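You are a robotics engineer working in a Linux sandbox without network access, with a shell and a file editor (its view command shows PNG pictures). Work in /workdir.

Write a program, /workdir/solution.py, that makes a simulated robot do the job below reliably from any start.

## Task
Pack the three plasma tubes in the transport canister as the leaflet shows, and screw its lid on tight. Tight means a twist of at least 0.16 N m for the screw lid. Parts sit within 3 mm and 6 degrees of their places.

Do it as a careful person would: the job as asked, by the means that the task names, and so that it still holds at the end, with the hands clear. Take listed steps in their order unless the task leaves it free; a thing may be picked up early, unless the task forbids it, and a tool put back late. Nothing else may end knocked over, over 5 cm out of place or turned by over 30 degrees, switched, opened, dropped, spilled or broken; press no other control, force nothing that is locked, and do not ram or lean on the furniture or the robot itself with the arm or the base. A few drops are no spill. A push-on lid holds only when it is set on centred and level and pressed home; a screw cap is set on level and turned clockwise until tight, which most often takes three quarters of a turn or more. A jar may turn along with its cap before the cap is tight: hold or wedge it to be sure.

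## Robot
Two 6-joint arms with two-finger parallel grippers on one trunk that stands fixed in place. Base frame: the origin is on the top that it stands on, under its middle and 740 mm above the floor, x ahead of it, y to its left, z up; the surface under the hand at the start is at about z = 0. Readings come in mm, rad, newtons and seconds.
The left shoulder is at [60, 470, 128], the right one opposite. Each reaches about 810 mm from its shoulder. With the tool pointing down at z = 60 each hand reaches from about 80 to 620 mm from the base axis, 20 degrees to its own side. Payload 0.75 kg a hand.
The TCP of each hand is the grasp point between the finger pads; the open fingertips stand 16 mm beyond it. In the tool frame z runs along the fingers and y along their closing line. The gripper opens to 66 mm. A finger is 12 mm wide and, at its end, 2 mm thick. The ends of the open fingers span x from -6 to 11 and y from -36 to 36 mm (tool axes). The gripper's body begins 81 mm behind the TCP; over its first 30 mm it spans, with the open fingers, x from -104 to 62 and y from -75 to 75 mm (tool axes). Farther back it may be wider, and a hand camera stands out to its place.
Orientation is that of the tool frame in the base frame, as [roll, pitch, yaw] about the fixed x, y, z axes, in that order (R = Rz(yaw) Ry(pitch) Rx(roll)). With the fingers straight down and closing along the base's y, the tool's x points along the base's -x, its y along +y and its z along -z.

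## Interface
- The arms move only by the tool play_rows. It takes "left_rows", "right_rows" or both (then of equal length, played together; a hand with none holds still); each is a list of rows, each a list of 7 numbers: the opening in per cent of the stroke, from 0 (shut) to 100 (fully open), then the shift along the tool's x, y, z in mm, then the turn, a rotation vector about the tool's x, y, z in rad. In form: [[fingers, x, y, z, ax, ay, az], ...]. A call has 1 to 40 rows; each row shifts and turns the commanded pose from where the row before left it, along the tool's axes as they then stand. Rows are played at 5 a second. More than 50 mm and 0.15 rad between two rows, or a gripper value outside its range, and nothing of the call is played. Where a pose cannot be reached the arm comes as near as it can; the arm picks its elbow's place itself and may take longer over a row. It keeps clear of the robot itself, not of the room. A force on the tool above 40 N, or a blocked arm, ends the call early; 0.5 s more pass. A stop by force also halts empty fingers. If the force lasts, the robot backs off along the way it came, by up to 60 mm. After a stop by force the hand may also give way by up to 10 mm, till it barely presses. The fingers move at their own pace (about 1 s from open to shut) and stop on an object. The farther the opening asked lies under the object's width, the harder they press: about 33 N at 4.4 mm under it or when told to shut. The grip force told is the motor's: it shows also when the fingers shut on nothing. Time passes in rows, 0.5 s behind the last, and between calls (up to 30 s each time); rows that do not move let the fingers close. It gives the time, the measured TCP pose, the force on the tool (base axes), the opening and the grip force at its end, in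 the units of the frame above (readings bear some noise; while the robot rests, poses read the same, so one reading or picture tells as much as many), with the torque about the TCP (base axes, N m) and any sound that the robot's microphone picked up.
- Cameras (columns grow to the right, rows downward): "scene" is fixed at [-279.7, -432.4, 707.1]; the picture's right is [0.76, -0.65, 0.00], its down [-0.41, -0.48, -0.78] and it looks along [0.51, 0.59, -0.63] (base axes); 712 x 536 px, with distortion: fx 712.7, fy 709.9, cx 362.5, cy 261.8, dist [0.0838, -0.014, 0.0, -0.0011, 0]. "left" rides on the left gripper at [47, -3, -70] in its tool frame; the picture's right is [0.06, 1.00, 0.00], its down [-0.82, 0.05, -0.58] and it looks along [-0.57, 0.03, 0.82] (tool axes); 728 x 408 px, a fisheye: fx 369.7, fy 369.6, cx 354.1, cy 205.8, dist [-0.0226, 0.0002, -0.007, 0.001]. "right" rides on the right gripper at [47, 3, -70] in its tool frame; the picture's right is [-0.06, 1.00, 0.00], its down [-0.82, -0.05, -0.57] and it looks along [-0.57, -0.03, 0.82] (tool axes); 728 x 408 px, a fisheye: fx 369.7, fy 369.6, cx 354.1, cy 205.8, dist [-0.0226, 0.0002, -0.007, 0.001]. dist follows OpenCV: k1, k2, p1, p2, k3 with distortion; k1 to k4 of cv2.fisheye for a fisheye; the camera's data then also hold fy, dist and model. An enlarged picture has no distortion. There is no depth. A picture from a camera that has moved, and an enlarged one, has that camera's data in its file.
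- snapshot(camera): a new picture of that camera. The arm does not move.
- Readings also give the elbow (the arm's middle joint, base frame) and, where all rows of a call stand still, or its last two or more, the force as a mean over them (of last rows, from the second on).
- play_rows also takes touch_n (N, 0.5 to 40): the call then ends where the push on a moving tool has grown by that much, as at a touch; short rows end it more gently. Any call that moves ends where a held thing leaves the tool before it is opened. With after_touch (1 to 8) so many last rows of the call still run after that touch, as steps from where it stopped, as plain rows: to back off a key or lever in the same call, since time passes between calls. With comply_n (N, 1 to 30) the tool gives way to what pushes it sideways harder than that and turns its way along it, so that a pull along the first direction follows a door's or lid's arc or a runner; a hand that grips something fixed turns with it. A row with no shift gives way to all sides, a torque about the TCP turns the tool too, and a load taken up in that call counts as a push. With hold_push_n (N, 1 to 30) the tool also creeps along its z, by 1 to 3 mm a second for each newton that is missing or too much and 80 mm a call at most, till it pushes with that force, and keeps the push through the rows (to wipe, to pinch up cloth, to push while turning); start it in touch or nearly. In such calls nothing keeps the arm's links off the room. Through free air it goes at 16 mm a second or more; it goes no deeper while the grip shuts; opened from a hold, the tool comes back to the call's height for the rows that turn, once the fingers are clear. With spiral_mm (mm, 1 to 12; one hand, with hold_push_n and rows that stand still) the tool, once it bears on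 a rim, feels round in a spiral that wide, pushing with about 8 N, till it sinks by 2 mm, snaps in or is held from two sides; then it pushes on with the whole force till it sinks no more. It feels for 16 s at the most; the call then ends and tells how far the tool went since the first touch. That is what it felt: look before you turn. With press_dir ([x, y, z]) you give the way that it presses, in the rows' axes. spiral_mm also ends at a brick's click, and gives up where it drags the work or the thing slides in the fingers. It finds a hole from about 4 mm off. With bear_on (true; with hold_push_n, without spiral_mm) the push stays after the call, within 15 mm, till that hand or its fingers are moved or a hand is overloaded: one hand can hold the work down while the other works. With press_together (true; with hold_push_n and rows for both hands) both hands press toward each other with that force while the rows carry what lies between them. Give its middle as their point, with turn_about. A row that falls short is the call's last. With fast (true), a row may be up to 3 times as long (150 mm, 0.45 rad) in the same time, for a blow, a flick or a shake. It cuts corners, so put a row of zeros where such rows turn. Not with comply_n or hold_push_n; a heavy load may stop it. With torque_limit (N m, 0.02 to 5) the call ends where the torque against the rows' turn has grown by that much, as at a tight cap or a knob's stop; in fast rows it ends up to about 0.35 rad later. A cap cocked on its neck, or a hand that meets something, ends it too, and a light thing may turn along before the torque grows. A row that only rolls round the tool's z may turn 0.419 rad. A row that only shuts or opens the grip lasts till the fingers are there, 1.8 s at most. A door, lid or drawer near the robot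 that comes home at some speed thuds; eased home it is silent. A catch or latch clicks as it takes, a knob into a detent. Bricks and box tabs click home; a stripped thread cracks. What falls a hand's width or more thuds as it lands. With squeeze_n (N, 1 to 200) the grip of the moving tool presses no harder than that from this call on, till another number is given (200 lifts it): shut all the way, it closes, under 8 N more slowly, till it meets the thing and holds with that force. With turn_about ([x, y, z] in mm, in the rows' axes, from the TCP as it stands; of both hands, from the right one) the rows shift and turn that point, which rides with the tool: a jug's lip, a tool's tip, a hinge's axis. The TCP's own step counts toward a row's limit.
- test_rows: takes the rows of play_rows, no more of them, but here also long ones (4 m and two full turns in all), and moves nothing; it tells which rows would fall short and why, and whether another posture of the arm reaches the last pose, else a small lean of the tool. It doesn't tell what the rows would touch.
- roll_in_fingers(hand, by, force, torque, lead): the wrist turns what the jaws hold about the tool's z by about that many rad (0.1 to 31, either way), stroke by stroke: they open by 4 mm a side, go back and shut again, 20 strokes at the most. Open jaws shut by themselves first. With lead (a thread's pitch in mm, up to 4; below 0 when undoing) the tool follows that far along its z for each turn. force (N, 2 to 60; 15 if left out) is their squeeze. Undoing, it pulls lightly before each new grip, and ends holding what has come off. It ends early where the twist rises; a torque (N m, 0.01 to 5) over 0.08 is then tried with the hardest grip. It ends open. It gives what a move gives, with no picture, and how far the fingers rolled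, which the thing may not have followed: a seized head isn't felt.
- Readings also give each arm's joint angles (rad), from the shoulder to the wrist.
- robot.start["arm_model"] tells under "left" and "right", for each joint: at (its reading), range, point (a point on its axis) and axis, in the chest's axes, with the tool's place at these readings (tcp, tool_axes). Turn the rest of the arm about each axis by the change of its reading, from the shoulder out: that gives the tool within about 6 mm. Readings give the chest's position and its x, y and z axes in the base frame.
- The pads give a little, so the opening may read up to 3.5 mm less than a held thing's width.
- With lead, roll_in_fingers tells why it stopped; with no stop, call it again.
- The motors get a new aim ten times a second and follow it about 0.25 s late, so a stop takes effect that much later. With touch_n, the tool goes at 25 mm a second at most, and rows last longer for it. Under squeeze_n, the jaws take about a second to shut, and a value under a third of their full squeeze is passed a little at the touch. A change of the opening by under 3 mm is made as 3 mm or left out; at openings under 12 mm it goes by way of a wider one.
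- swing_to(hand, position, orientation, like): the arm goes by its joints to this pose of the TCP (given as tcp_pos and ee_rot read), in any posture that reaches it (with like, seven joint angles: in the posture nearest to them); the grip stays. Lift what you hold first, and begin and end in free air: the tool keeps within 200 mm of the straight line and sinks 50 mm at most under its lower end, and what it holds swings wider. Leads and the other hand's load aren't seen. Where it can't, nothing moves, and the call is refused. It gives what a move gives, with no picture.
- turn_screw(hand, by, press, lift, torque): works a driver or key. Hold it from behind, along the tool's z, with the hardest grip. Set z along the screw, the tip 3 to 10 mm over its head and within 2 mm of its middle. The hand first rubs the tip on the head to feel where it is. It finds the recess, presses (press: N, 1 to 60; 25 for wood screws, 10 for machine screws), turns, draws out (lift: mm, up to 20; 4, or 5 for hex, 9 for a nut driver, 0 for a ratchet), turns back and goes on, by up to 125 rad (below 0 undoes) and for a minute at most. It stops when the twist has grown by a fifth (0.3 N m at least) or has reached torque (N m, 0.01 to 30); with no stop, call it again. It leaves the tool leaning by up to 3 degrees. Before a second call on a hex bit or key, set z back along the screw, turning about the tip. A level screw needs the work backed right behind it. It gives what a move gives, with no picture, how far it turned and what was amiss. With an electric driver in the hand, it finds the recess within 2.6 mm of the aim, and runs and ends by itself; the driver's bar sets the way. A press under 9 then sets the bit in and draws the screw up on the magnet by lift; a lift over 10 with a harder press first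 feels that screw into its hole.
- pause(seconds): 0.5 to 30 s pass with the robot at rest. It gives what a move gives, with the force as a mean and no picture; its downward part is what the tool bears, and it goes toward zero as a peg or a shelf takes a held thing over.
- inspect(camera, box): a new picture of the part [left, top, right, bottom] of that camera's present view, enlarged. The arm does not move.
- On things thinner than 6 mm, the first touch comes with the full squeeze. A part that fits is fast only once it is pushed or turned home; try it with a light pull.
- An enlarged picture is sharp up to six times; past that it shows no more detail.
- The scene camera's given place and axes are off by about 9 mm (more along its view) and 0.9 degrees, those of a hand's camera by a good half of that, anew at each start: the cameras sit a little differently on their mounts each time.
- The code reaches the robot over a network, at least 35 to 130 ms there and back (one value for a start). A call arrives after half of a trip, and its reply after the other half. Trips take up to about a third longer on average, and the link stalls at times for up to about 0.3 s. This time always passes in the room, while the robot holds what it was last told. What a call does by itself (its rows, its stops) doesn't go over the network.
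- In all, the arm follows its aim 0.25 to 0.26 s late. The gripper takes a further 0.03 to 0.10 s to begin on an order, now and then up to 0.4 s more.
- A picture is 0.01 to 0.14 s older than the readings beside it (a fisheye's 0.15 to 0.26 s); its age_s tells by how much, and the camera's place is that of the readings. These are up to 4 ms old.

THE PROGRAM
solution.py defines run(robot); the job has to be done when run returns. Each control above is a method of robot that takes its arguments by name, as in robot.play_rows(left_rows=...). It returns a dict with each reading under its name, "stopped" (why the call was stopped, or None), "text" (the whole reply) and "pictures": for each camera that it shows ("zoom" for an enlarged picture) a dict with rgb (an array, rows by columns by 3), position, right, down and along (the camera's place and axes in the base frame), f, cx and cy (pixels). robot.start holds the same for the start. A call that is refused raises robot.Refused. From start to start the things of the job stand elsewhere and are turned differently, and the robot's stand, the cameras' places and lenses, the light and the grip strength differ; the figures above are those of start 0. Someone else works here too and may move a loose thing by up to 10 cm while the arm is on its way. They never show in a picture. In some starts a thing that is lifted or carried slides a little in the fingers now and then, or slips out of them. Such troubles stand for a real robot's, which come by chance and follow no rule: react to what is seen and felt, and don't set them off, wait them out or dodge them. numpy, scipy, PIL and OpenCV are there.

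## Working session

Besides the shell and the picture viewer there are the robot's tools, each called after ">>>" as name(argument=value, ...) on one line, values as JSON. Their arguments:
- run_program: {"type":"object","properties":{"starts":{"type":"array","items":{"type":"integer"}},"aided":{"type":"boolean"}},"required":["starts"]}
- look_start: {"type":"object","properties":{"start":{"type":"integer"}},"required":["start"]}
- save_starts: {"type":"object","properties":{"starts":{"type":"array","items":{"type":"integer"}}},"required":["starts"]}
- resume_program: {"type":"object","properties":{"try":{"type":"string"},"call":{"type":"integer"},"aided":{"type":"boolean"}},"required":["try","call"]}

Start 0 reads:
time_s: 0.0
left_tcp_pos: [369.1, 328.0, 289.4]
left_ee_rot: [3.136, -0.009, 3.142]
left_ft_force: [-0.1, -0.3, -0.1]
left_wrist_torque: [-0.02, -0.02, -0.01]
left_finger_gap: 66.1
left_grasp_force: 0.0
left_joint angles: [0.431, -0.037, 0.0, 1.41, 0.0, 1.778, 0.429]
left_elbow: [104.0, 450.0, 430.1]
right_tcp_pos: [286.1, -50.2, 277.1]
right_ee_rot: [-3.131, -0.005, -3.138]
right_ft_force: [0.1, 0.2, 0.1]
right_wrist_torque: [0.01, -0.02, -0.04]
right_finger_gap: 66.1
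right_grasp_force: 0.0
right_joint angles: [1.077, 0.536, 0.0, 0.618, 0.002, 1.998, 1.073]
right_elbow: [157.1, -290.0, 355.1]
chest position: [0.0, -0.1, 128.1]
chest axes: [[1.0, 0.0004, 0.0], [-0.0004, 1.0, 0.0], [0.0, 0.0, 1.0]]
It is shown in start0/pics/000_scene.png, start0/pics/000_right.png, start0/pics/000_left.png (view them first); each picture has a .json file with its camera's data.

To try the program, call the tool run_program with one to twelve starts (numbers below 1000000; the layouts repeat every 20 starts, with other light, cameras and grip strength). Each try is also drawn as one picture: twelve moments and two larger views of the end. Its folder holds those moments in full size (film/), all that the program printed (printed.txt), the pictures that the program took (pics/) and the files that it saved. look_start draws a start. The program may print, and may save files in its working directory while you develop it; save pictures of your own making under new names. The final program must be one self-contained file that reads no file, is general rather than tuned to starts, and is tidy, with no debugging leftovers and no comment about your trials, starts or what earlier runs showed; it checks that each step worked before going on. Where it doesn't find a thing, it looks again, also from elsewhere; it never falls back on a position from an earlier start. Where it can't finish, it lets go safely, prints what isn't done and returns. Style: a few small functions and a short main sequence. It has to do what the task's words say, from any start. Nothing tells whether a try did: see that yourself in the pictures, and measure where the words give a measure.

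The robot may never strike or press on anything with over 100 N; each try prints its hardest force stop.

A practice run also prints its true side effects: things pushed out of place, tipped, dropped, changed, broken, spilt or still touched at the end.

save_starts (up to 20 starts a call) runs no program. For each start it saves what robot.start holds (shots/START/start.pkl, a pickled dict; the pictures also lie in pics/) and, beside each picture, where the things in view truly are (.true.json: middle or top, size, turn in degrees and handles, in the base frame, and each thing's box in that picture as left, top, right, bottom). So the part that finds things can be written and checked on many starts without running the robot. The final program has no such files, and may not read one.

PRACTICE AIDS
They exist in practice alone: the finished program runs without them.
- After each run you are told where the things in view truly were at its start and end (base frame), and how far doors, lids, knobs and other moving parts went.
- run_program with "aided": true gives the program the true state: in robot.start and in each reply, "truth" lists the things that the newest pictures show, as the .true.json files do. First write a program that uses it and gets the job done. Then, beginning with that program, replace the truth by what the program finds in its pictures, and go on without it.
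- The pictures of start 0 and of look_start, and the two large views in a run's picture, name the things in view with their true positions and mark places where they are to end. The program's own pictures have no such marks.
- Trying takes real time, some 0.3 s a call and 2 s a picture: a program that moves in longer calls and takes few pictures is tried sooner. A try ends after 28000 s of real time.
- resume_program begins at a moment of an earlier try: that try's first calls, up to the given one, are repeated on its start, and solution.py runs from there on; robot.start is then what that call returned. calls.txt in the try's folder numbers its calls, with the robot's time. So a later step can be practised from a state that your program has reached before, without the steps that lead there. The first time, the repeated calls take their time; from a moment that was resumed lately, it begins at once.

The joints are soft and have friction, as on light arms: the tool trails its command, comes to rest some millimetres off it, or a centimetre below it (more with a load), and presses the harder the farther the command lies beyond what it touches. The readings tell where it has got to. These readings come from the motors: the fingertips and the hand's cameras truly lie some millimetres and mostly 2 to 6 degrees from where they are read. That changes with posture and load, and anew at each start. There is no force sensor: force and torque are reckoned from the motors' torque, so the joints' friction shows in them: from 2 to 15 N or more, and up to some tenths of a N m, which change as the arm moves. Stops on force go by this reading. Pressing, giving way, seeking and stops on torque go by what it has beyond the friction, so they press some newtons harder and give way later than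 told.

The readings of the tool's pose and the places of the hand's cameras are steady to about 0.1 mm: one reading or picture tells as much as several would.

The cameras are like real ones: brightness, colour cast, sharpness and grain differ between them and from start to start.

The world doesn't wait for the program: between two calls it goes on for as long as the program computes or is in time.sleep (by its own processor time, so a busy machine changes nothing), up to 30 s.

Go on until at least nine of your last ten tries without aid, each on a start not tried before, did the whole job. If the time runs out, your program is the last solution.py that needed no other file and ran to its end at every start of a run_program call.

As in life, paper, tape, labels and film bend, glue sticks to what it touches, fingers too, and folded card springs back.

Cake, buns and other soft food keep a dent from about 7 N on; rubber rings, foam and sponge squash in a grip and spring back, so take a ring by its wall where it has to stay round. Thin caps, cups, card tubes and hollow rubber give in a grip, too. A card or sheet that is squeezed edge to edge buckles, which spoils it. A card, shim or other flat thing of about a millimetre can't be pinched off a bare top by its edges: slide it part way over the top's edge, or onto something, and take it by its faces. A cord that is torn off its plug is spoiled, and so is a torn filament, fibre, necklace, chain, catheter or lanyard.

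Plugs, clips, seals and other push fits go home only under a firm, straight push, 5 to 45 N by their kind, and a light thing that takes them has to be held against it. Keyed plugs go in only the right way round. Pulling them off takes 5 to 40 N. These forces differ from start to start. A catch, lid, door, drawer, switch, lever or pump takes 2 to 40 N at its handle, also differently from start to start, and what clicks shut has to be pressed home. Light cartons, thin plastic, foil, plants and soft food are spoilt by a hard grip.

```bash
cd /workdir; ls -laR . | head -50; cat start0/pics/*.json; nproc; free -g; python3 -c "import cv2, numpy, scipy; print(cv2.__version__, numpy.__version__, scipy.__version__)"
```

```text
.:
total 16
drwxr-xr-x  4 agent agent 4096 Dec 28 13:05 .
drwxr-xr-x 22 root  root  4096 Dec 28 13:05 ..
drwxr-xr-x  2 agent agent 4096 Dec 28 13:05 pics
drwxr-xr-x  3 agent agent 4096 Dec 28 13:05 start0

./pics:
total 8
drwxr-xr-x 2 agent agent 4096 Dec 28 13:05 .
drwxr-xr-x 4 agent agent 4096 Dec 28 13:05 ..

./start0:
total 12
drwxr-xr-x 3 agent agent 4096 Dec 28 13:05 .
drwxr-xr-x 4 agent agent 4096 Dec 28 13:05 ..
drwxr-xr-x 2 agent agent 4096 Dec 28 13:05 pics

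./start0/pics:
total 1148
drwxr-xr-x 2 agent agent   4096 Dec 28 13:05 .
drwxr-xr-x 3 agent agent   4096 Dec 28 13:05 ..
-rw-r--r-- 1 agent agent    269 Jan  1  1970 000_left.json
-rw-r--r-- 1 agent agent 291677 Jan  1  1970 000_left.png
-rw-r--r-- 1 agent agent    268 Jan  1  1970 000_right.json
-rw-r--r-- 1 agent agent 389301 Jan  1  1970 000_right.png
-rw-r--r-- 1 agent agent    272 Jan  1  1970 000_scene.json
-rw-r--r-- 1 agent agent 463943 Jan  1  1970 000_scene.png
{"position": [322.6, 324.5, 359.7], "right": [-0.059, 0.9983, 0.0041], "down": [0.8219, 0.0462, 0.5678], "along": [0.5666, 0.0368, -0.8232], "f": 369.7, "cx": 354.1, "cy": 205.8, "fy": 369.6, "dist": [-0.0226, 0.0002, -0.007, 0.001], "model": "fisheye", "age_s": 0.168}{"position": [239.4, -46.8, 347.1], "right": [0.057, 0.9983, -0.0104], "down": [0.8203, -0.0409, 0.5704], "along": [0.569, -0.041, -0.8214], "f": 369.7, "cx": 354.1, "cy": 205.8, "fy": 369.6, "dist": [-0.0226, 0.0002, -0.007, 0.001], "model": "fisheye", "age_s": 0.23}{"position": [-279.7, -432.4, 707.1], "right": [0.7586, -0.6516, 0.0], "down": [-0.4114, -0.4789, -0.7755], "along": [0.5053, 0.5883, -0.6313], "f": 712.7, "cx": 362.5, "cy": 261.8, "fy": 709.9, "dist": [0.0838, -0.014, 0.0, -0.0011, 0], "model": "radial", "age_s": 0.121}2
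               total        used        free      shared  buff/cache   available
Mem:               3           0           3           0           0           3
Swap:              0           0           0
4.12.0 2.3.5 1.16.1
```

View /workdir/start0/pics/000_scene.png

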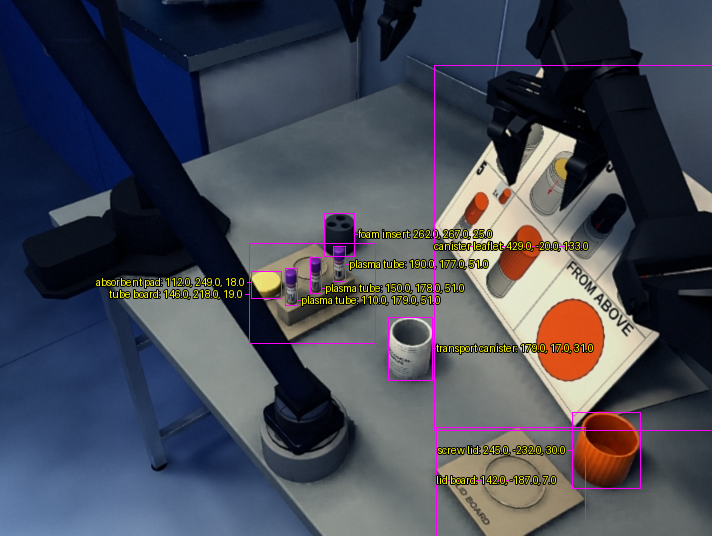

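View /workdir/start0/pics/000_right.png

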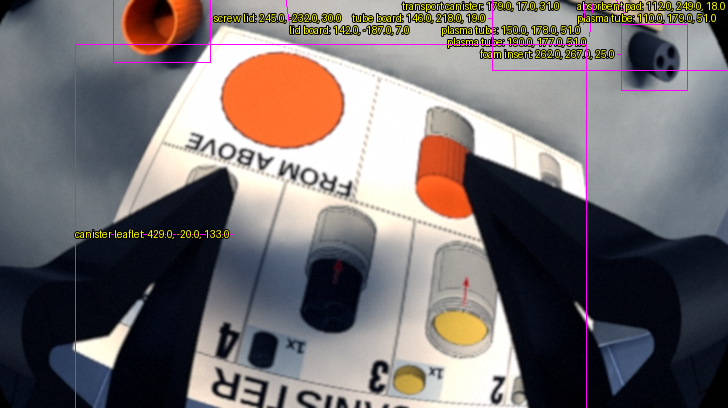

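View /workdir/start0/pics/000_left.png

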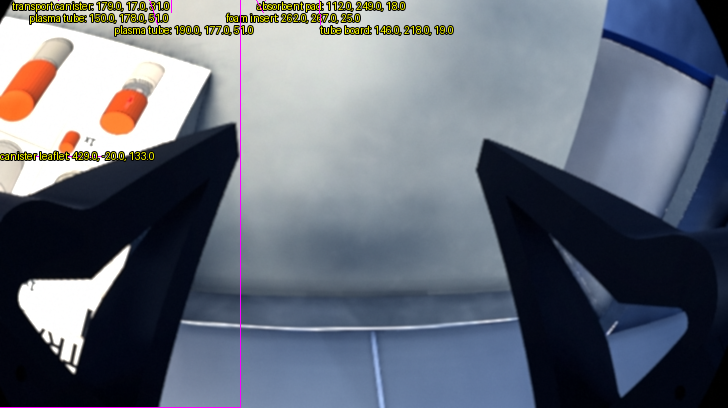

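>>> save_starts(starts=[0,1,2,3,4,5,6,7,8,9,10,11,12,13,14,15,16,17,18,19])

```text
shots/0: start.pkl, pics/000_scene.true.json, pics/000_right.true.json, pics/000_left.true.json
shots/1: start.pkl, pics/000_scene.true.json, pics/000_right.true.json, pics/000_left.true.json
shots/2: start.pkl, pics/000_scene.true.json, pics/000_right.true.json, pics/000_left.true.json
shots/3: start.pkl, pics/000_scene.true.json, pics/000_right.true.json, pics/000_left.true.json
shots/4: start.pkl, pics/000_scene.true.json, pics/000_right.true.json, pics/000_left.true.json
shots/5: start.pkl, pics/000_scene.true.json, pics/000_right.true.json, pics/000_left.true.json
shots/6: start.pkl, pics/000_scene.true.json, pics/000_right.true.json, pics/000_left.true.json
shots/7: start.pkl, pics/000_scene.true.json, pics/000_right.true.json, pics/000_left.true.json
shots/8: start.pkl, pics/000_scene.true.json, pics/000_right.true.json, pics/000_left.true.json
shots/9: start.pkl, pics/000_scene.true.json, pics/000_right.true.json, pics/000_left.true.json
shots/10: start.pkl, pics/000_scene.true.json, pics/000_right.true.json, pics/000_left.true.json
shots/11: start.pkl, pics/000_scene.true.json, pics/000_right.true.json, pics/000_left.true.json
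shots/12: start.pkl, pics/000_scene.true.json, pics/000_right.true.json, pics/000_left.true.json
shots/13: start.pkl, pics/000_scene.true.json, pics/000_right.true.json, pics/000_left.true.json
shots/14: start.pkl, pics/000_scene.true.json, pics/000_right.true.json, pics/000_left.true.json
shots/15: start.pkl, pics/000_scene.true.json, pics/000_right.true.json, pics/000_left.true.json
shots/16: start.pkl, pics/000_scene.true.json, pics/000_right.true.json, pics/000_left.true.json
shots/17: start.pkl, pics/000_scene.true.json, pics/000_right.true.json, pics/000_left.true.json
shots/18: start.pkl, pics/000_scene.true.json, pics/000_right.true.json, pics/000_left.true.json
shots/19: start.pkl, pics/000_scene.true.json, pics/000_right.true.json, pics/000_left.true.json
```

```bash
cd /workdir; ls shots/0 shots/0/pics; cat shots/0/pics/000_scene.true.json; echo; python3 -c "
import pickle
s=pickle.load(open('shots/0/start.pkl','rb'))
for k,v in s.items():
    if k=='pictures':
        for c,p in v.items(): print(c,{a:(b if a!='rgb' else b.shape) for a,b in p.items()})
    else: print(k,':',v)
"
```

```text
shots/0:
pics
start.pkl

shots/0/pics:
000_left.json
000_left.png
000_left.true.json
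000_right.json
000_right.png
000_right.true.json
000_scene.json
000_scene.png
000_scene.true.json
{"time_s": 0.0, "things": [{"name": "transport canister", "centre": [179.0, 17.0, 31.0], "size": [53.0, 53.0, 62.0], "yaw": -112.0, "tilt": 0, "foot_top_z": [0.0, 62.0], "box": [388, 317, 432, 380]}, {"name": "absorbent pad", "centre": [112.0, 249.0, 18.0], "size": [45.0, 45.0, 16.0], "yaw": -91.0, "tilt": 0, "foot_top_z": [10.0, 26.0], "box": [251, 271, 281, 298]}, {"name": "foam insert", "centre": [262.0, 267.0, 25.0], "size": [45.0, 45.0, 50.0], "yaw": 132.0, "tilt": 0, "foot_top_z": [0.0, 50.0], "box": [324, 213, 354, 256]}, {"name": "plasma tube", "centre": [110.0, 179.0, 51.0], "size": [16.0, 16.0, 81.0], "yaw": -91.0, "tilt": 0, "foot_top_z": [10.0, 91.0], "box": [285, 268, 297, 305]}, {"name": "plasma tube", "centre": [150.0, 178.0, 51.0], "size": [16.0, 16.0, 81.0], "yaw": -91.0, "tilt": 0, "foot_top_z": [10.0, 91.0], "box": [310, 257, 321, 293]}, {"name": "plasma tube", "centre": [190.0, 177.0, 51.0], "size": [16.0, 16.0, 81.0], "yaw": -91.0, "tilt": 0, "foot_top_z": [10.0, 91.0], "box": [333, 246, 345, 281]}, {"name": "screw lid", "centre": [245.0, -232.0, 30.0], "size": [60.0, 60.0, 59.0], "yaw": 177.0, "tilt": 180, "foot_top_z": [0.0, 59.0], "box": [572, 412, 640, 488]}, {"name": "canister leaflet", "centre": [429.0, -20.0, 133.0], "size": [420.0, 193.0, 265.0], "yaw": -111.0, "tilt": 0, "foot_top_z": [0.0, 265.0], "box": [434, 65, 731, 430]}, {"name": "lid board", "centre": [142.0, -187.0, 7.0], "size": [110.0, 120.0, 13.0], "yaw": -99.0, "tilt": 0, "foot_top_z": [0.0, 13.0], "box": [436, 427, 585, 538]}, {"name": "tube board", "centre": [146.0, 218.0, 19.0], "size": [150.0, 170.0, 38.0], "yaw": -91.0, "tilt": 0, "foot_top_z": [0.0, 38.0], "box": [249, 243, 375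, 343]}]}
stopped : None
text : time_s: 0.0
left_tcp_pos: [369.1, 328.0, 289.4]
left_ee_rot: [3.136, -0.009, 3.142]
left_ft_force: [-0.1, -0.3, -0.1]
left_wrist_torque: [-0.02, -0.02, -0.01]
left_finger_gap: 66.1
left_grasp_force: 0.0
left_joint angles: [0.431, -0.037, 0.0, 1.41, 0.0, 1.778, 0.429]
left_elbow: [104.0, 450.0, 430.1]
right_tcp_pos: [286.1, -50.2, 277.1]
right_ee_rot: [-3.131, -0.005, -3.138]
right_ft_force: [0.1, 0.2, 0.1]
right_wrist_torque: [0.01, -0.02, -0.04]
right_finger_gap: 66.1
right_grasp_force: 0.0
right_joint angles: [1.077, 0.536, 0.0, 0.618, 0.002, 1.998, 1.073]
right_elbow: [157.1, -290.0, 355.1]
chest position: [0.0, -0.1, 128.1]
chest axes: [[1.0, 0.0004, 0.0], [-0.0004, 1.0, 0.0], [0.0, 0.0, 1.0]]
time_s : 0.0
left_tcp_pos : [369.1, 328.0, 289.4]
left_ee_rot : [3.136, -0.009, 3.142]
left_ft_force : [-0.1, -0.3, -0.1]
left_wrist_torque : [-0.02, -0.02, -0.01]
left_finger_gap : 66.1
left_grasp_force : 0.0
left_joint angles : [0.431, -0.037, 0.0, 1.41, 0.0, 1.778, 0.429]
left_elbow : [104.0, 450.0, 430.1]
right_tcp_pos : [286.1, -50.2, 277.1]
right_ee_rot : [-3.131, -0.005, -3.138]
right_ft_force : [0.1, 0.2, 0.1]
right_wrist_torque : [0.01, -0.02, -0.04]
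right_finger_gap : 66.1
right_grasp_force : 0.0
right_joint angles : [1.077, 0.536, 0.0, 0.618, 0.002, 1.998, 1.073]
right_elbow : [157.1, -290.0, 355.1]
chest position : [0.0, -0.1, 128.1]
chest axes : [[1.0, 0.0004, 0.0], [-0.0004, 1.0, 0.0], [0.0, 0.0, 1.0]]
scene {'position': array([-279.7, -432.4,  707.1]), 'right': array([ 0.7586, -0.6516,  0.    ]), 'down': array([-0.4114, -0.4789, -0.7755]), 'along': array([ 0.5053,  0.5883, -0.6313]), 'f': 712.7, 'cx': 362.5, 'cy': 261.8, 'fy': 709.9, 'dist': array([ 0.0838, -0.014 ,  0.    , -0.0011,  0.    ]), 'model': 'radial', 'age_s': 0.121, 'rgb': (536, 712, 3)}
right {'position': array([239.4, -46.8, 347.1]), 'right': array([ 0.057 ,  0.9983, -0.0104]), 'down': array([ 0.8203, -0.0409,  0.5704]), 'along': array([ 0.569 , -0.041 , -0.8214]), 'f': 369.7, 'cx': 354.1, 'cy': 205.8, 'fy': 369.6, 'dist': array([-0.0226,  0.0002, -0.007 ,  0.001 ]), 'model': 'fisheye', 'age_s': 0.23, 'rgb': (408, 728, 3)}
left {'position': array([322.6, 324.5, 359.7]), 'right': array([-0.059 ,  0.9983,  0.0041]), 'down': array([0.8219, 0.0462, 0.5678]), 'along': array([ 0.5666,  0.0368, -0.8232]), 'f': 369.7, 'cx': 354.1, 'cy': 205.8, 'fy': 369.6, 'dist': array([-0.0226,  0.0002, -0.007 ,  0.001 ]), 'model': 'fisheye', 'age_s': 0.168, 'rgb': (408, 728, 3)}
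arm_model : {'left': {'at': [0.43075, -0.03735, 0.0, 1.41058, 0.0, 1.77884, 0.4297], 'range': [[-3.05433, 3.05433], [-1.81514, 1.22173], [0.0, 0.0], [0.03491, 3.10669], [-3.05433, 3.05433], [-1.8326, 2.19911], [-3.05433, 3.05433]], 'point': [[60.0, 470.0, -48.0], [60.0, 470.0, 0.0], [60.0, 470.0, 0.0], [103.9, 449.8, 302.1], [282.1, 367.9, 341.3], [371.2, 327.0, 361.0], [370.2, 327.4, 256.2]], 'axis': [[0.0, 0.0, -1.0], [0.4176, 0.9086, 0.0], [0.0, 0.0, 0.0], [0.4176, 0.9086, 0.0], [-0.8909, 0.4095, -0.1964], [0.4176, 0.9086, 0.0001], [0.0094, -0.0044, 0.9999]], 'slides': [False, False, False, False, False, False, False], 'tcp': [369.4, 327.9, 161.2], 'tool_axes': [[-1.0, 0.0003, 0.0086], [0.0003, 1.0, 0.0044], [-0.0086, 0.0044, -1.0]]}, 'right': {'at': [1.07704, 0.53634, 0.0, 0.61802, 0.00105, 1.99875, 1.07338], 'range': [[-3.05433, 3.05433], [-1.81514, 1.22173], [0.0, 0.0], [0.03491, 3.10669], [-3.05433, 3.05433], [-1.8326, 2.19911], [-3.05433, 3.05433]], 'point': [[60.0, -470.0, -48.0], [60.0, -470.0, 0.0], [60.0, -470.0, 0.0], [156.9, -289.9, 227.5], [243.6, -128.9, 308.4], [286.9, -48.3, 348.8], [286.3, -49.3, 244.1]], 'axis': [[0.0, 0.0, 1.0], [-0.8806, 0.4739, 0.0], [0.0, 0.0, 0.0], [-0.8806, 0.4739, 0.0], [0.4334, 0.8053, 0.4045], [-0.8808, 0.4735, 0.0009], [-0.0063, -0.0098, -0.9999]], 'slides': [False, False, False, False, False, False, False], 'tcp': [285.8, -50.3, 149.1], 'tool_axes': [[-1.0, -0.0033, 0.0055], [-0.0033, 0.9999, -0.0097], [-0.0055, -0.0098, -0.9999]]}}
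```

```bash
cd /workdir; mkdir -p tmp; python3 -c "
import pickle,numpy as np,cv2
for g in range(0,20,4):
    ims=[]
    for i in range(g,g+4):
        s=pickle.load(open(f'shots/{i}/start.pkl','rb'))
        im=s['pictures']['scene']['rgb'][:,:,::-1].copy()
        cv2.putText(im,str(i),(10,30),0,1,(0,255,0),2)
        ims.append(im)
    cv2.imwrite(f'tmp/sc{g}.png',np.vstack([np.hstack(ims[:2]),np.hstack(ims[2:])]))
"
```

```text
(no output)
```

View /workdir/tmp/sc0.png

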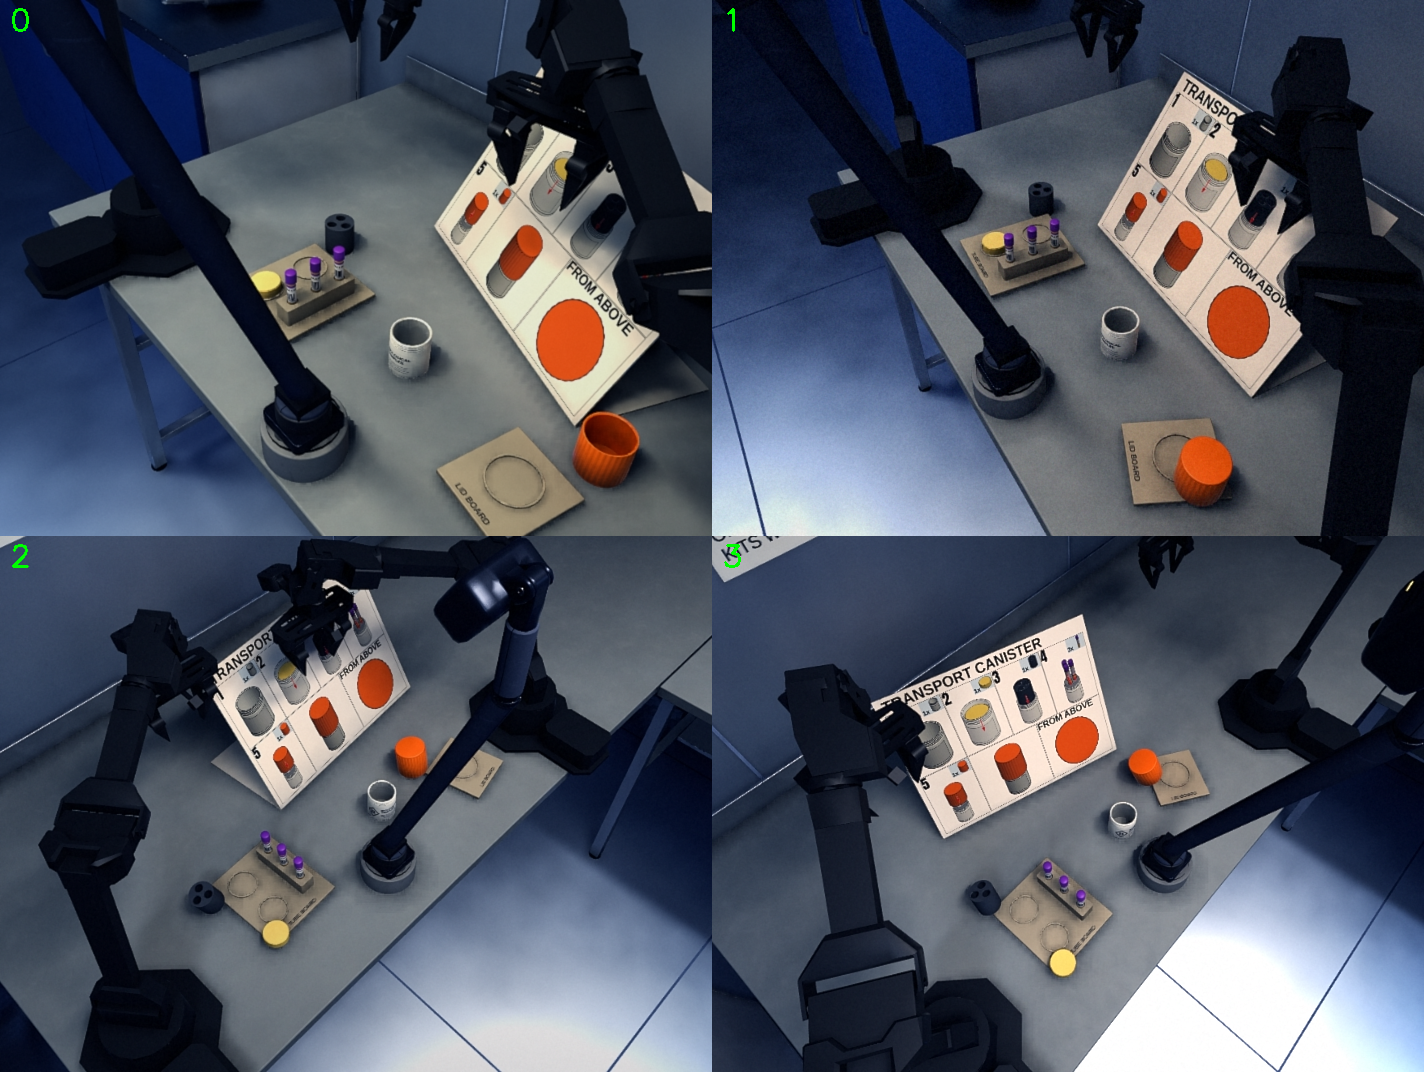

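View /workdir/tmp/sc4.png

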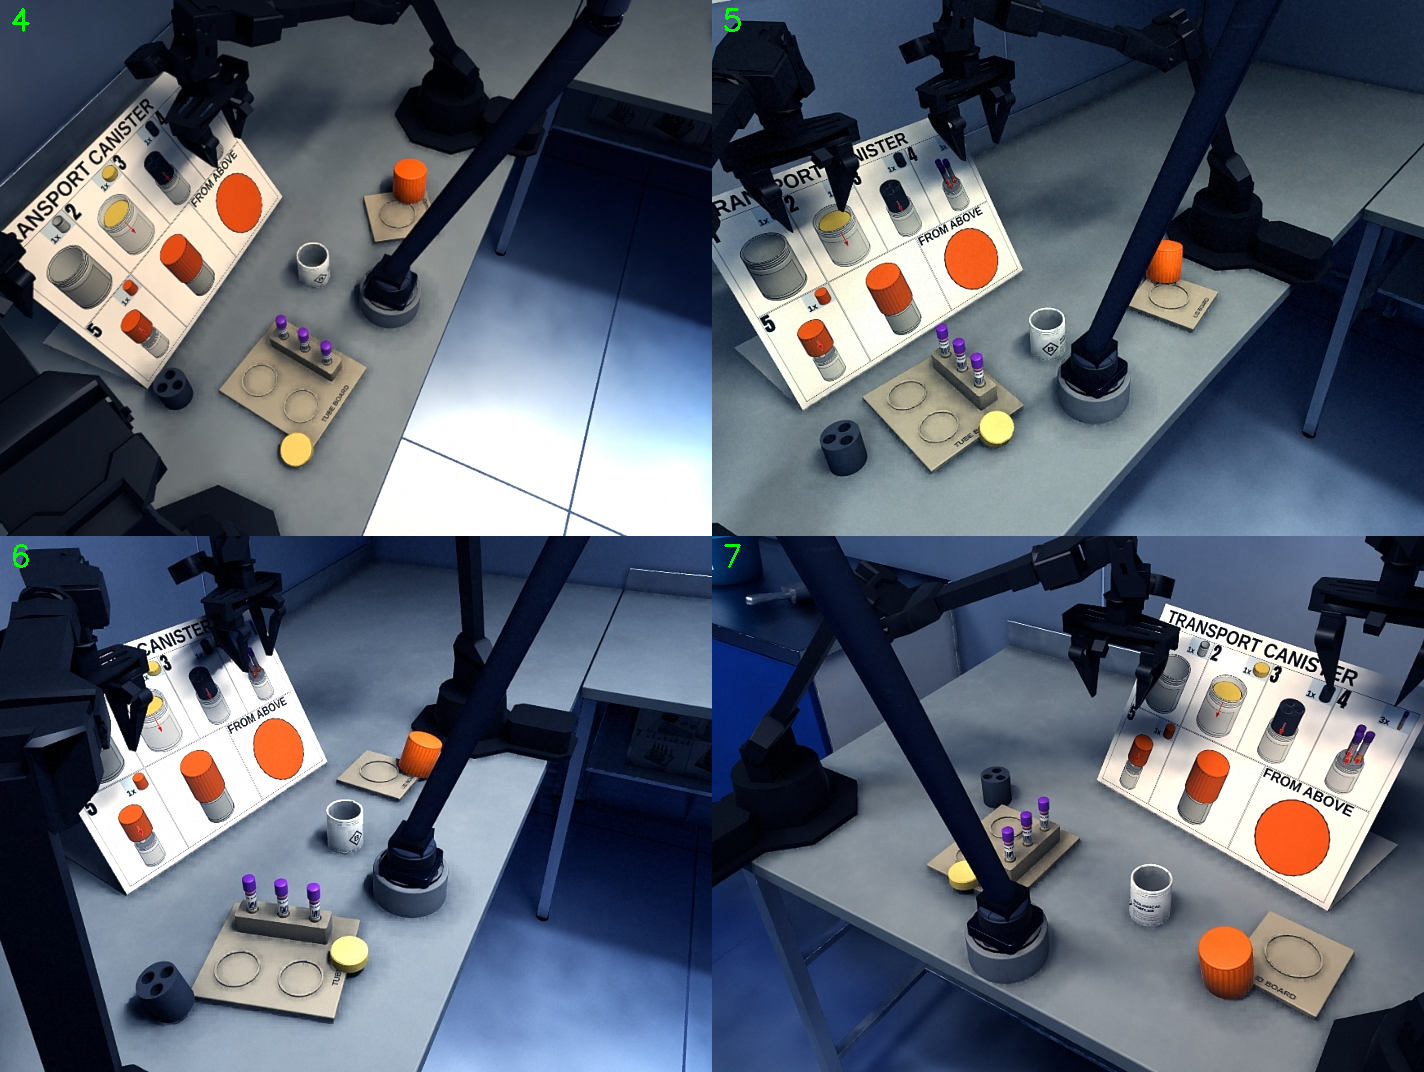

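```bash
cd /workdir; python3 -c "
import json,pickle
for i in range(20):
    T={}
    for c in ['scene']:
        t=json.load(open(f'shots/{i}/pics/000_{c}.true.json'))['things']
    s=pickle.load(open(f'shots/{i}/start.pkl','rb'))
    print(i, 'cam',s['pictures']['scene']['position'], 'L',s['left_tcp_pos'],'R',s['right_tcp_pos'])
    print('    ', ' | '.join(f\"{x['name'].split()[0][:4]+x['name'].split()[-1][:3]} {[int(a) for a in x['centre']]} {int(x['yaw'])} t{x['tilt']}\" +(f\" {[int(a) for a in x['size']]}\" if i<3 else '') for x in t))
"
```

```text
0 cam [-279.7 -432.4  707.1] L [369.1, 328.0, 289.4] R [286.1, -50.2, 277.1]
     trancan [179, 17, 31] -112 t0 [53, 53, 62] | absopad [112, 249, 18] -91 t0 [45, 45, 16] | foamins [262, 267, 25] 132 t0 [45, 45, 50] | plastub [110, 179, 51] -91 t0 [16, 16, 81] | plastub [150, 178, 51] -91 t0 [16, 16, 81] | plastub [190, 177, 51] -91 t0 [16, 16, 81] | screlid [245, -232, 30] 177 t180 [60, 60, 59] | canilea [429, -20, 133] -111 t0 [420, 193, 265] | lidboa [142, -187, 7] -99 t0 [110, 120, 13] | tubeboa [146, 218, 19] -91 t0 [150, 170, 38]
1 cam [-215.1 -505.6  752.4] L [374.2, 351.0, 260.6] R [347.2, -69.4, 229.4]
     trancan [171, -18, 31] -104 t0 [53, 53, 62] | absopad [112, 268, 18] -95 t0 [45, 45, 16] | foamins [234, 326, 25] 176 t0 [45, 45, 50] | plastub [105, 199, 51] -95 t0 [16, 16, 81] | plastub [145, 195, 51] -95 t0 [16, 16, 81] | plastub [185, 192, 51] -95 t0 [16, 16, 81] | screlid [130, -248, 41] -73 t4 [60, 60, 59] | canilea [383, 17, 133] -93 t0 [420, 193, 265] | lidboa [126, -206, 7] -117 t0 [110, 120, 13] | tubeboa [144, 235, 19] -95 t0 [150, 170, 38]
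2 cam [-432.   490.5 1142.4] L [318.0, 156.7, 280.2] R [270.9, -103.8, 278.6]
     trancan [100, -89, 31] -127 t0 [53, 53, 62] | absopad [43, 230, 18] 20 t0 [45, 45, 16] | foamins [175, 271, 30] -48 t16 [45, 45, 50] | plastub [88, 131, 51] -87 t0 [16, 16, 81] | plastub [128, 134, 51] -87 t0 [16, 16, 81] | plastub [168, 136, 51] -87 t0 [16, 16, 81] | screlid [131, -206, 34] -111 t10 [60, 60, 59] | canilea [355, -152, 133] -84 t0 [420, 193, 265] | tubeboa [121, 173, 19] -87 t0 [150, 170, 38] | lidboa [51, -278, 7] -78 t0 [110, 120, 13]
3 cam [-133.9  409.4  946.7] L [286.9, 305.2, 353.2] R [395.9, -469.8, 204.5]
     trancan [117, -16, 31] -97 t0 | absopad [20, 264, 18] 94 t0 | foamins [203, 276, 30] 45 t16 | plastub [63, 170, 51] -90 t0 | plastub [103, 170, 51] -90 t0 | plastub [143, 170, 51] -90 t0 | screlid [160, -145, 38] -35 t21 | tubeboa [98, 210, 19] -90 t0 | canilea [399, 15, 133] -106 t0
4 cam [-153.8  503.9  875.1] L [355.5, 351.5, 232.7] R [288.8, -25.2, 229.7]
     trancan [138, 3, 31] -81 t0 | absopad [25, 285, 15] -113 t19 | foamins [229, 280, 25] -86 t0 | plastub [40, 155, 51] -98 t0 | plastub [80, 149, 51] -98 t0 | plastub [119, 143, 51] -98 t0 | screlid [57, -234, 41] -101 t8 | canilea [368, 79, 133] -90 t0 | tubeboa [80, 189, 19] -98 t0 | lidboa [51, -180, 7] -56 t0
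5 cam [-365.5  482.9  669.3] L [310.8, 170.3, 268.7] R [280.2, -75.2, 281.3]
     trancan [112, -29, 31] -83 t0 | absopad [55, 135, 15] 136 t21 | foamins [173, 279, 25] 34 t0 | plastub [112, 108, 51] -96 t0 | plastub [151, 104, 51] -96 t0 | plastub [191, 100, 51] -96 t0 | screlid [78, -293, 37] -110 t17 | canilea [380, 60, 133] -91 t0 | tubeboa [151, 144, 19] -96 t0 | lidboa [29, -246, 7] -81 t0
6 cam [-214.9  624.3  626.6] L [317.8, 157.0, 231.4] R [320.0, -152.8, 230.9]
     trancan [126, -59, 31] -69 t0 | absopad [21, 148, 18] -151 t0 | foamins [176, 286, 30] -25 t14 | plastub [76, 129, 51] -76 t0 | plastub [114, 138, 51] -76 t0 | plastub [153, 148, 51] -76 t0 | screlid [93, -288, 37] 121 t16 | canilea [390, -61, 133] -102 t0 | lidboa [145, -246, 7] -94 t0 | tubeboa [100, 176, 19] -76 t0
7 cam [-422.7 -379.3  656.7] L [290.0, 14.5, 229.5] R [305.7, -285.7, 308.9]
     trancan [150, -119, 31] -106 t0 | absopad [67, 121, 18] 168 t0 | foamins [247, 203, 25] -126 t0 | plastub [108, 73, 51] -92 t0 | plastub [148, 72, 51] -92 t0 | plastub [188, 70, 51] -92 t0 | screlid [94, -244, 35] 95 t12 | canilea [413, -137, 133] -104 t0 | tubeboa [144, 112, 19] -92 t0 | lidboa [161, -302, 7] -96 t0
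8 cam [-291.  -563.5 1132.8] L [385.6, 411.2, 285.3] R [351.8, -44.4, 228.8]
     trancan [162, 31, 31] -67 t0 | absopad [141, 259, 17] 109 t27 | foamins [274, 290, 25] 178 t0 | plastub [64, 152, 51] -102 t0 | plastub [103, 144, 51] -102 t0 | plastub [142, 136, 51] -102 t0 | screlid [167, -134, 30] 175 t90 | canilea [452, -41, 133] -77 t0 | lidboa [146, -223, 7] -95 t0 | tubeboa [106, 184, 19] -102 t0
9 cam [-193.3 -783.9  988.1] L [325.0, 263.7, 284.2] R [351.3, -45.7, 229.7]
     trancan [193, -27, 31] -59 t0 | absopad [131, 274, 16] -120 t25 | foamins [206, 262, 32] 123 t23 | plastub [55, 168, 51] -104 t0 | plastub [94, 159, 51] -104 t0 | plastub [133, 149, 51] -104 t0 | screlid [97, -212, 35] 167 t12 | canilea [411, 51, 133] -80 t0 | lidboa [180, -197, 7] -118 t0 | tubeboa [99, 199, 19] -104 t0
10 cam [-183.7  582.2  634.8] L [370.7, 261.1, 258.4] R [289.2, -22.8, 229.0]
     trancan [184, 6, 31] -82 t0 | absopad [77, 278, 18] 103 t0 | foamins [258, 293, 25] 90 t0 | plastub [113, 170, 51] -90 t0 | plastub [153, 170, 51] -90 t0 | plastub [193, 170, 51] -90 t0 | screlid [173, -202, 36] 42 t13 | canilea [401, -25, 133] -96 t0 | lidboa [98, -176, 7] -75 t0 | tubeboa [148, 210, 19] -90 t0
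11 cam [-328.2  364.8  979.3] L [317.6, 427.3, 346.0] R [396.0, -469.5, 204.6]
     trancan [88, 46, 31] -89 t0 | absopad [3, 279, 18] -17 t0 | foamins [189, 349, 30] 161 t14 | plastub [50, 220, 51] -90 t0 | plastub [90, 220, 51] -90 t0 | plastub [130, 220, 51] -90 t0 | screlid [66, -110, 41] 85 t4 | tubeboa [85, 260, 19] -90 t0 | canilea [355, -45, 133] -84 t0
12 cam [-279.3 -565.2 1132.2] L [329.3, 131.3, 265.1] R [314.3, -163.1, 231.3]
     trancan [202, -77, 31] -88 t0 | absopad [63, 179, 18] -175 t0 | foamins [255, 224, 25] -41 t0 | plastub [110, 120, 51] -91 t0 | plastub [150, 120, 51] -91 t0 | plastub [190, 119, 51] -91 t0 | screlid [171, -195, 42] 56 t5 | canilea [447, -103, 133] -85 t0 | lidboa [186, -229, 7] -107 t0 | tubeboa [145, 160, 19] -91 t0
13 cam [-208.4 -675.   779. ] L [280.0, 365.4, 300.3] R [395.8, -470.5, 204.8]
     trancan [170, 76, 31] -75 t0 | absopad [165, 334, 17] 12 t28 | foamins [242, 364, 30] -2 t16 | plastub [163, 212, 51] -79 t0 | plastub [202, 220, 51] -79 t0 | plastub [241, 227, 51] -79 t0 | screlid [142, -159, 38] -58 t19 | tubeboa [190, 258, 19] -79 t0 | lidboa [203, -122, 7] -70 t0
14 cam [-187.5 -722.3  805.8] L [302.0, 400.0, 317.7] R [396.1, -470.2, 205.0]
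     trancan [146, 59, 31] -87 t0 | absopad [33, 186, 17] 175 t27 | foamins [168, 372, 25] -3 t0 | plastub [87, 193, 51] -84 t0 | plastub [127, 197, 51] -84 t0 | plastub [167, 201, 51] -84 t0 | screlid [54, -89, 37] -166 t16 | tubeboa [118, 236, 19] -84 t0
15 cam [-202.  -566.2 1108.8] L [337.9, 247.4, 276.4] R [341.8, -93.2, 229.8]
     trancan [143, -28, 31] -81 t0 | absopad [67, 139, 15] 108 t21 | foamins [229, 290, 32] 111 t21 | plastub [128, 165, 51] -92 t0 | plastub [168, 164, 51] -92 t0 | plastub [208, 162, 51] -92 t0 | screlid [247, -176, 30] 94 t90 | canilea [438, -18, 133] -80 t0 | lidboa [151, -171, 7] -88 t0 | tubeboa [164, 204, 19] -92 t0
16 cam [-344.5  534.3 1108.5] L [321.9, 267.4, 286.9] R [351.3, -47.6, 229.1]
     trancan [140, 2, 31] -104 t0 | absopad [85, 229, 18] -82 t0 | foamins [269, 235, 25] -66 t0 | plastub [95, 160, 51] -82 t0 | plastub [135, 165, 51] -82 t0 | plastub [174, 171, 51] -82 t0 | screlid [89, -220, 41] -30 t0 | canilea [383, -36, 133] -96 t0 | tubeboa [124, 204, 19] -82 t0 | lidboa [114, -198, 7] -76 t0
17 cam [-233.3  450.9  759.2] L [288.4, 35.6, 265.5] R [364.4, -326.3, 264.8]
     trancan [207, -105, 31] -64 t0 | absopad [120, 122, 18] -80 t0 | foamins [212, 204, 30] -32 t16 | plastub [132, 53, 51] -80 t0 | plastub [172, 60, 51] -80 t0 | plastub [211, 67, 51] -80 t0 | screlid [100, -273, 37] 74 t16 | canilea [387, -147, 133] -87 t0 | tubeboa [160, 99, 19] -80 t0 | lidboa [176, -276, 7] -104 t0
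18 cam [ -56.9 -621.7  922.5] L [350.9, 387.9, 301.8] R [396.2, -469.9, 205.1]
     trancan [146, 54, 31] -119 t0 | absopad [106, 338, 17] -115 t30 | foamins [208, 324, 30] -13 t14 | plastub [63, 220, 51] -90 t0 | plastub [103, 220, 51] -90 t0 | plastub [143, 220, 51] -90 t0 | screlid [103, -133, 41] -116 t6 | tubeboa [98, 260, 19] -90 t0
19 cam [-345.6 -605.3  840.2] L [357.5, 436.2, 308.8] R [395.9, -469.8, 204.5]
     trancan [134, 26, 31] -62 t0 | absopad [7, 259, 16] 173 t25 | foamins [200, 306, 25] 158 t0 | plastub [63, 170, 51] -90 t0 | plastub [103, 170, 51] -90 t0 | plastub [143, 170, 51] -90 t0 | screlid [49, -191, 35] -135 t11 | canilea [370, 83, 133] -95 t0
```

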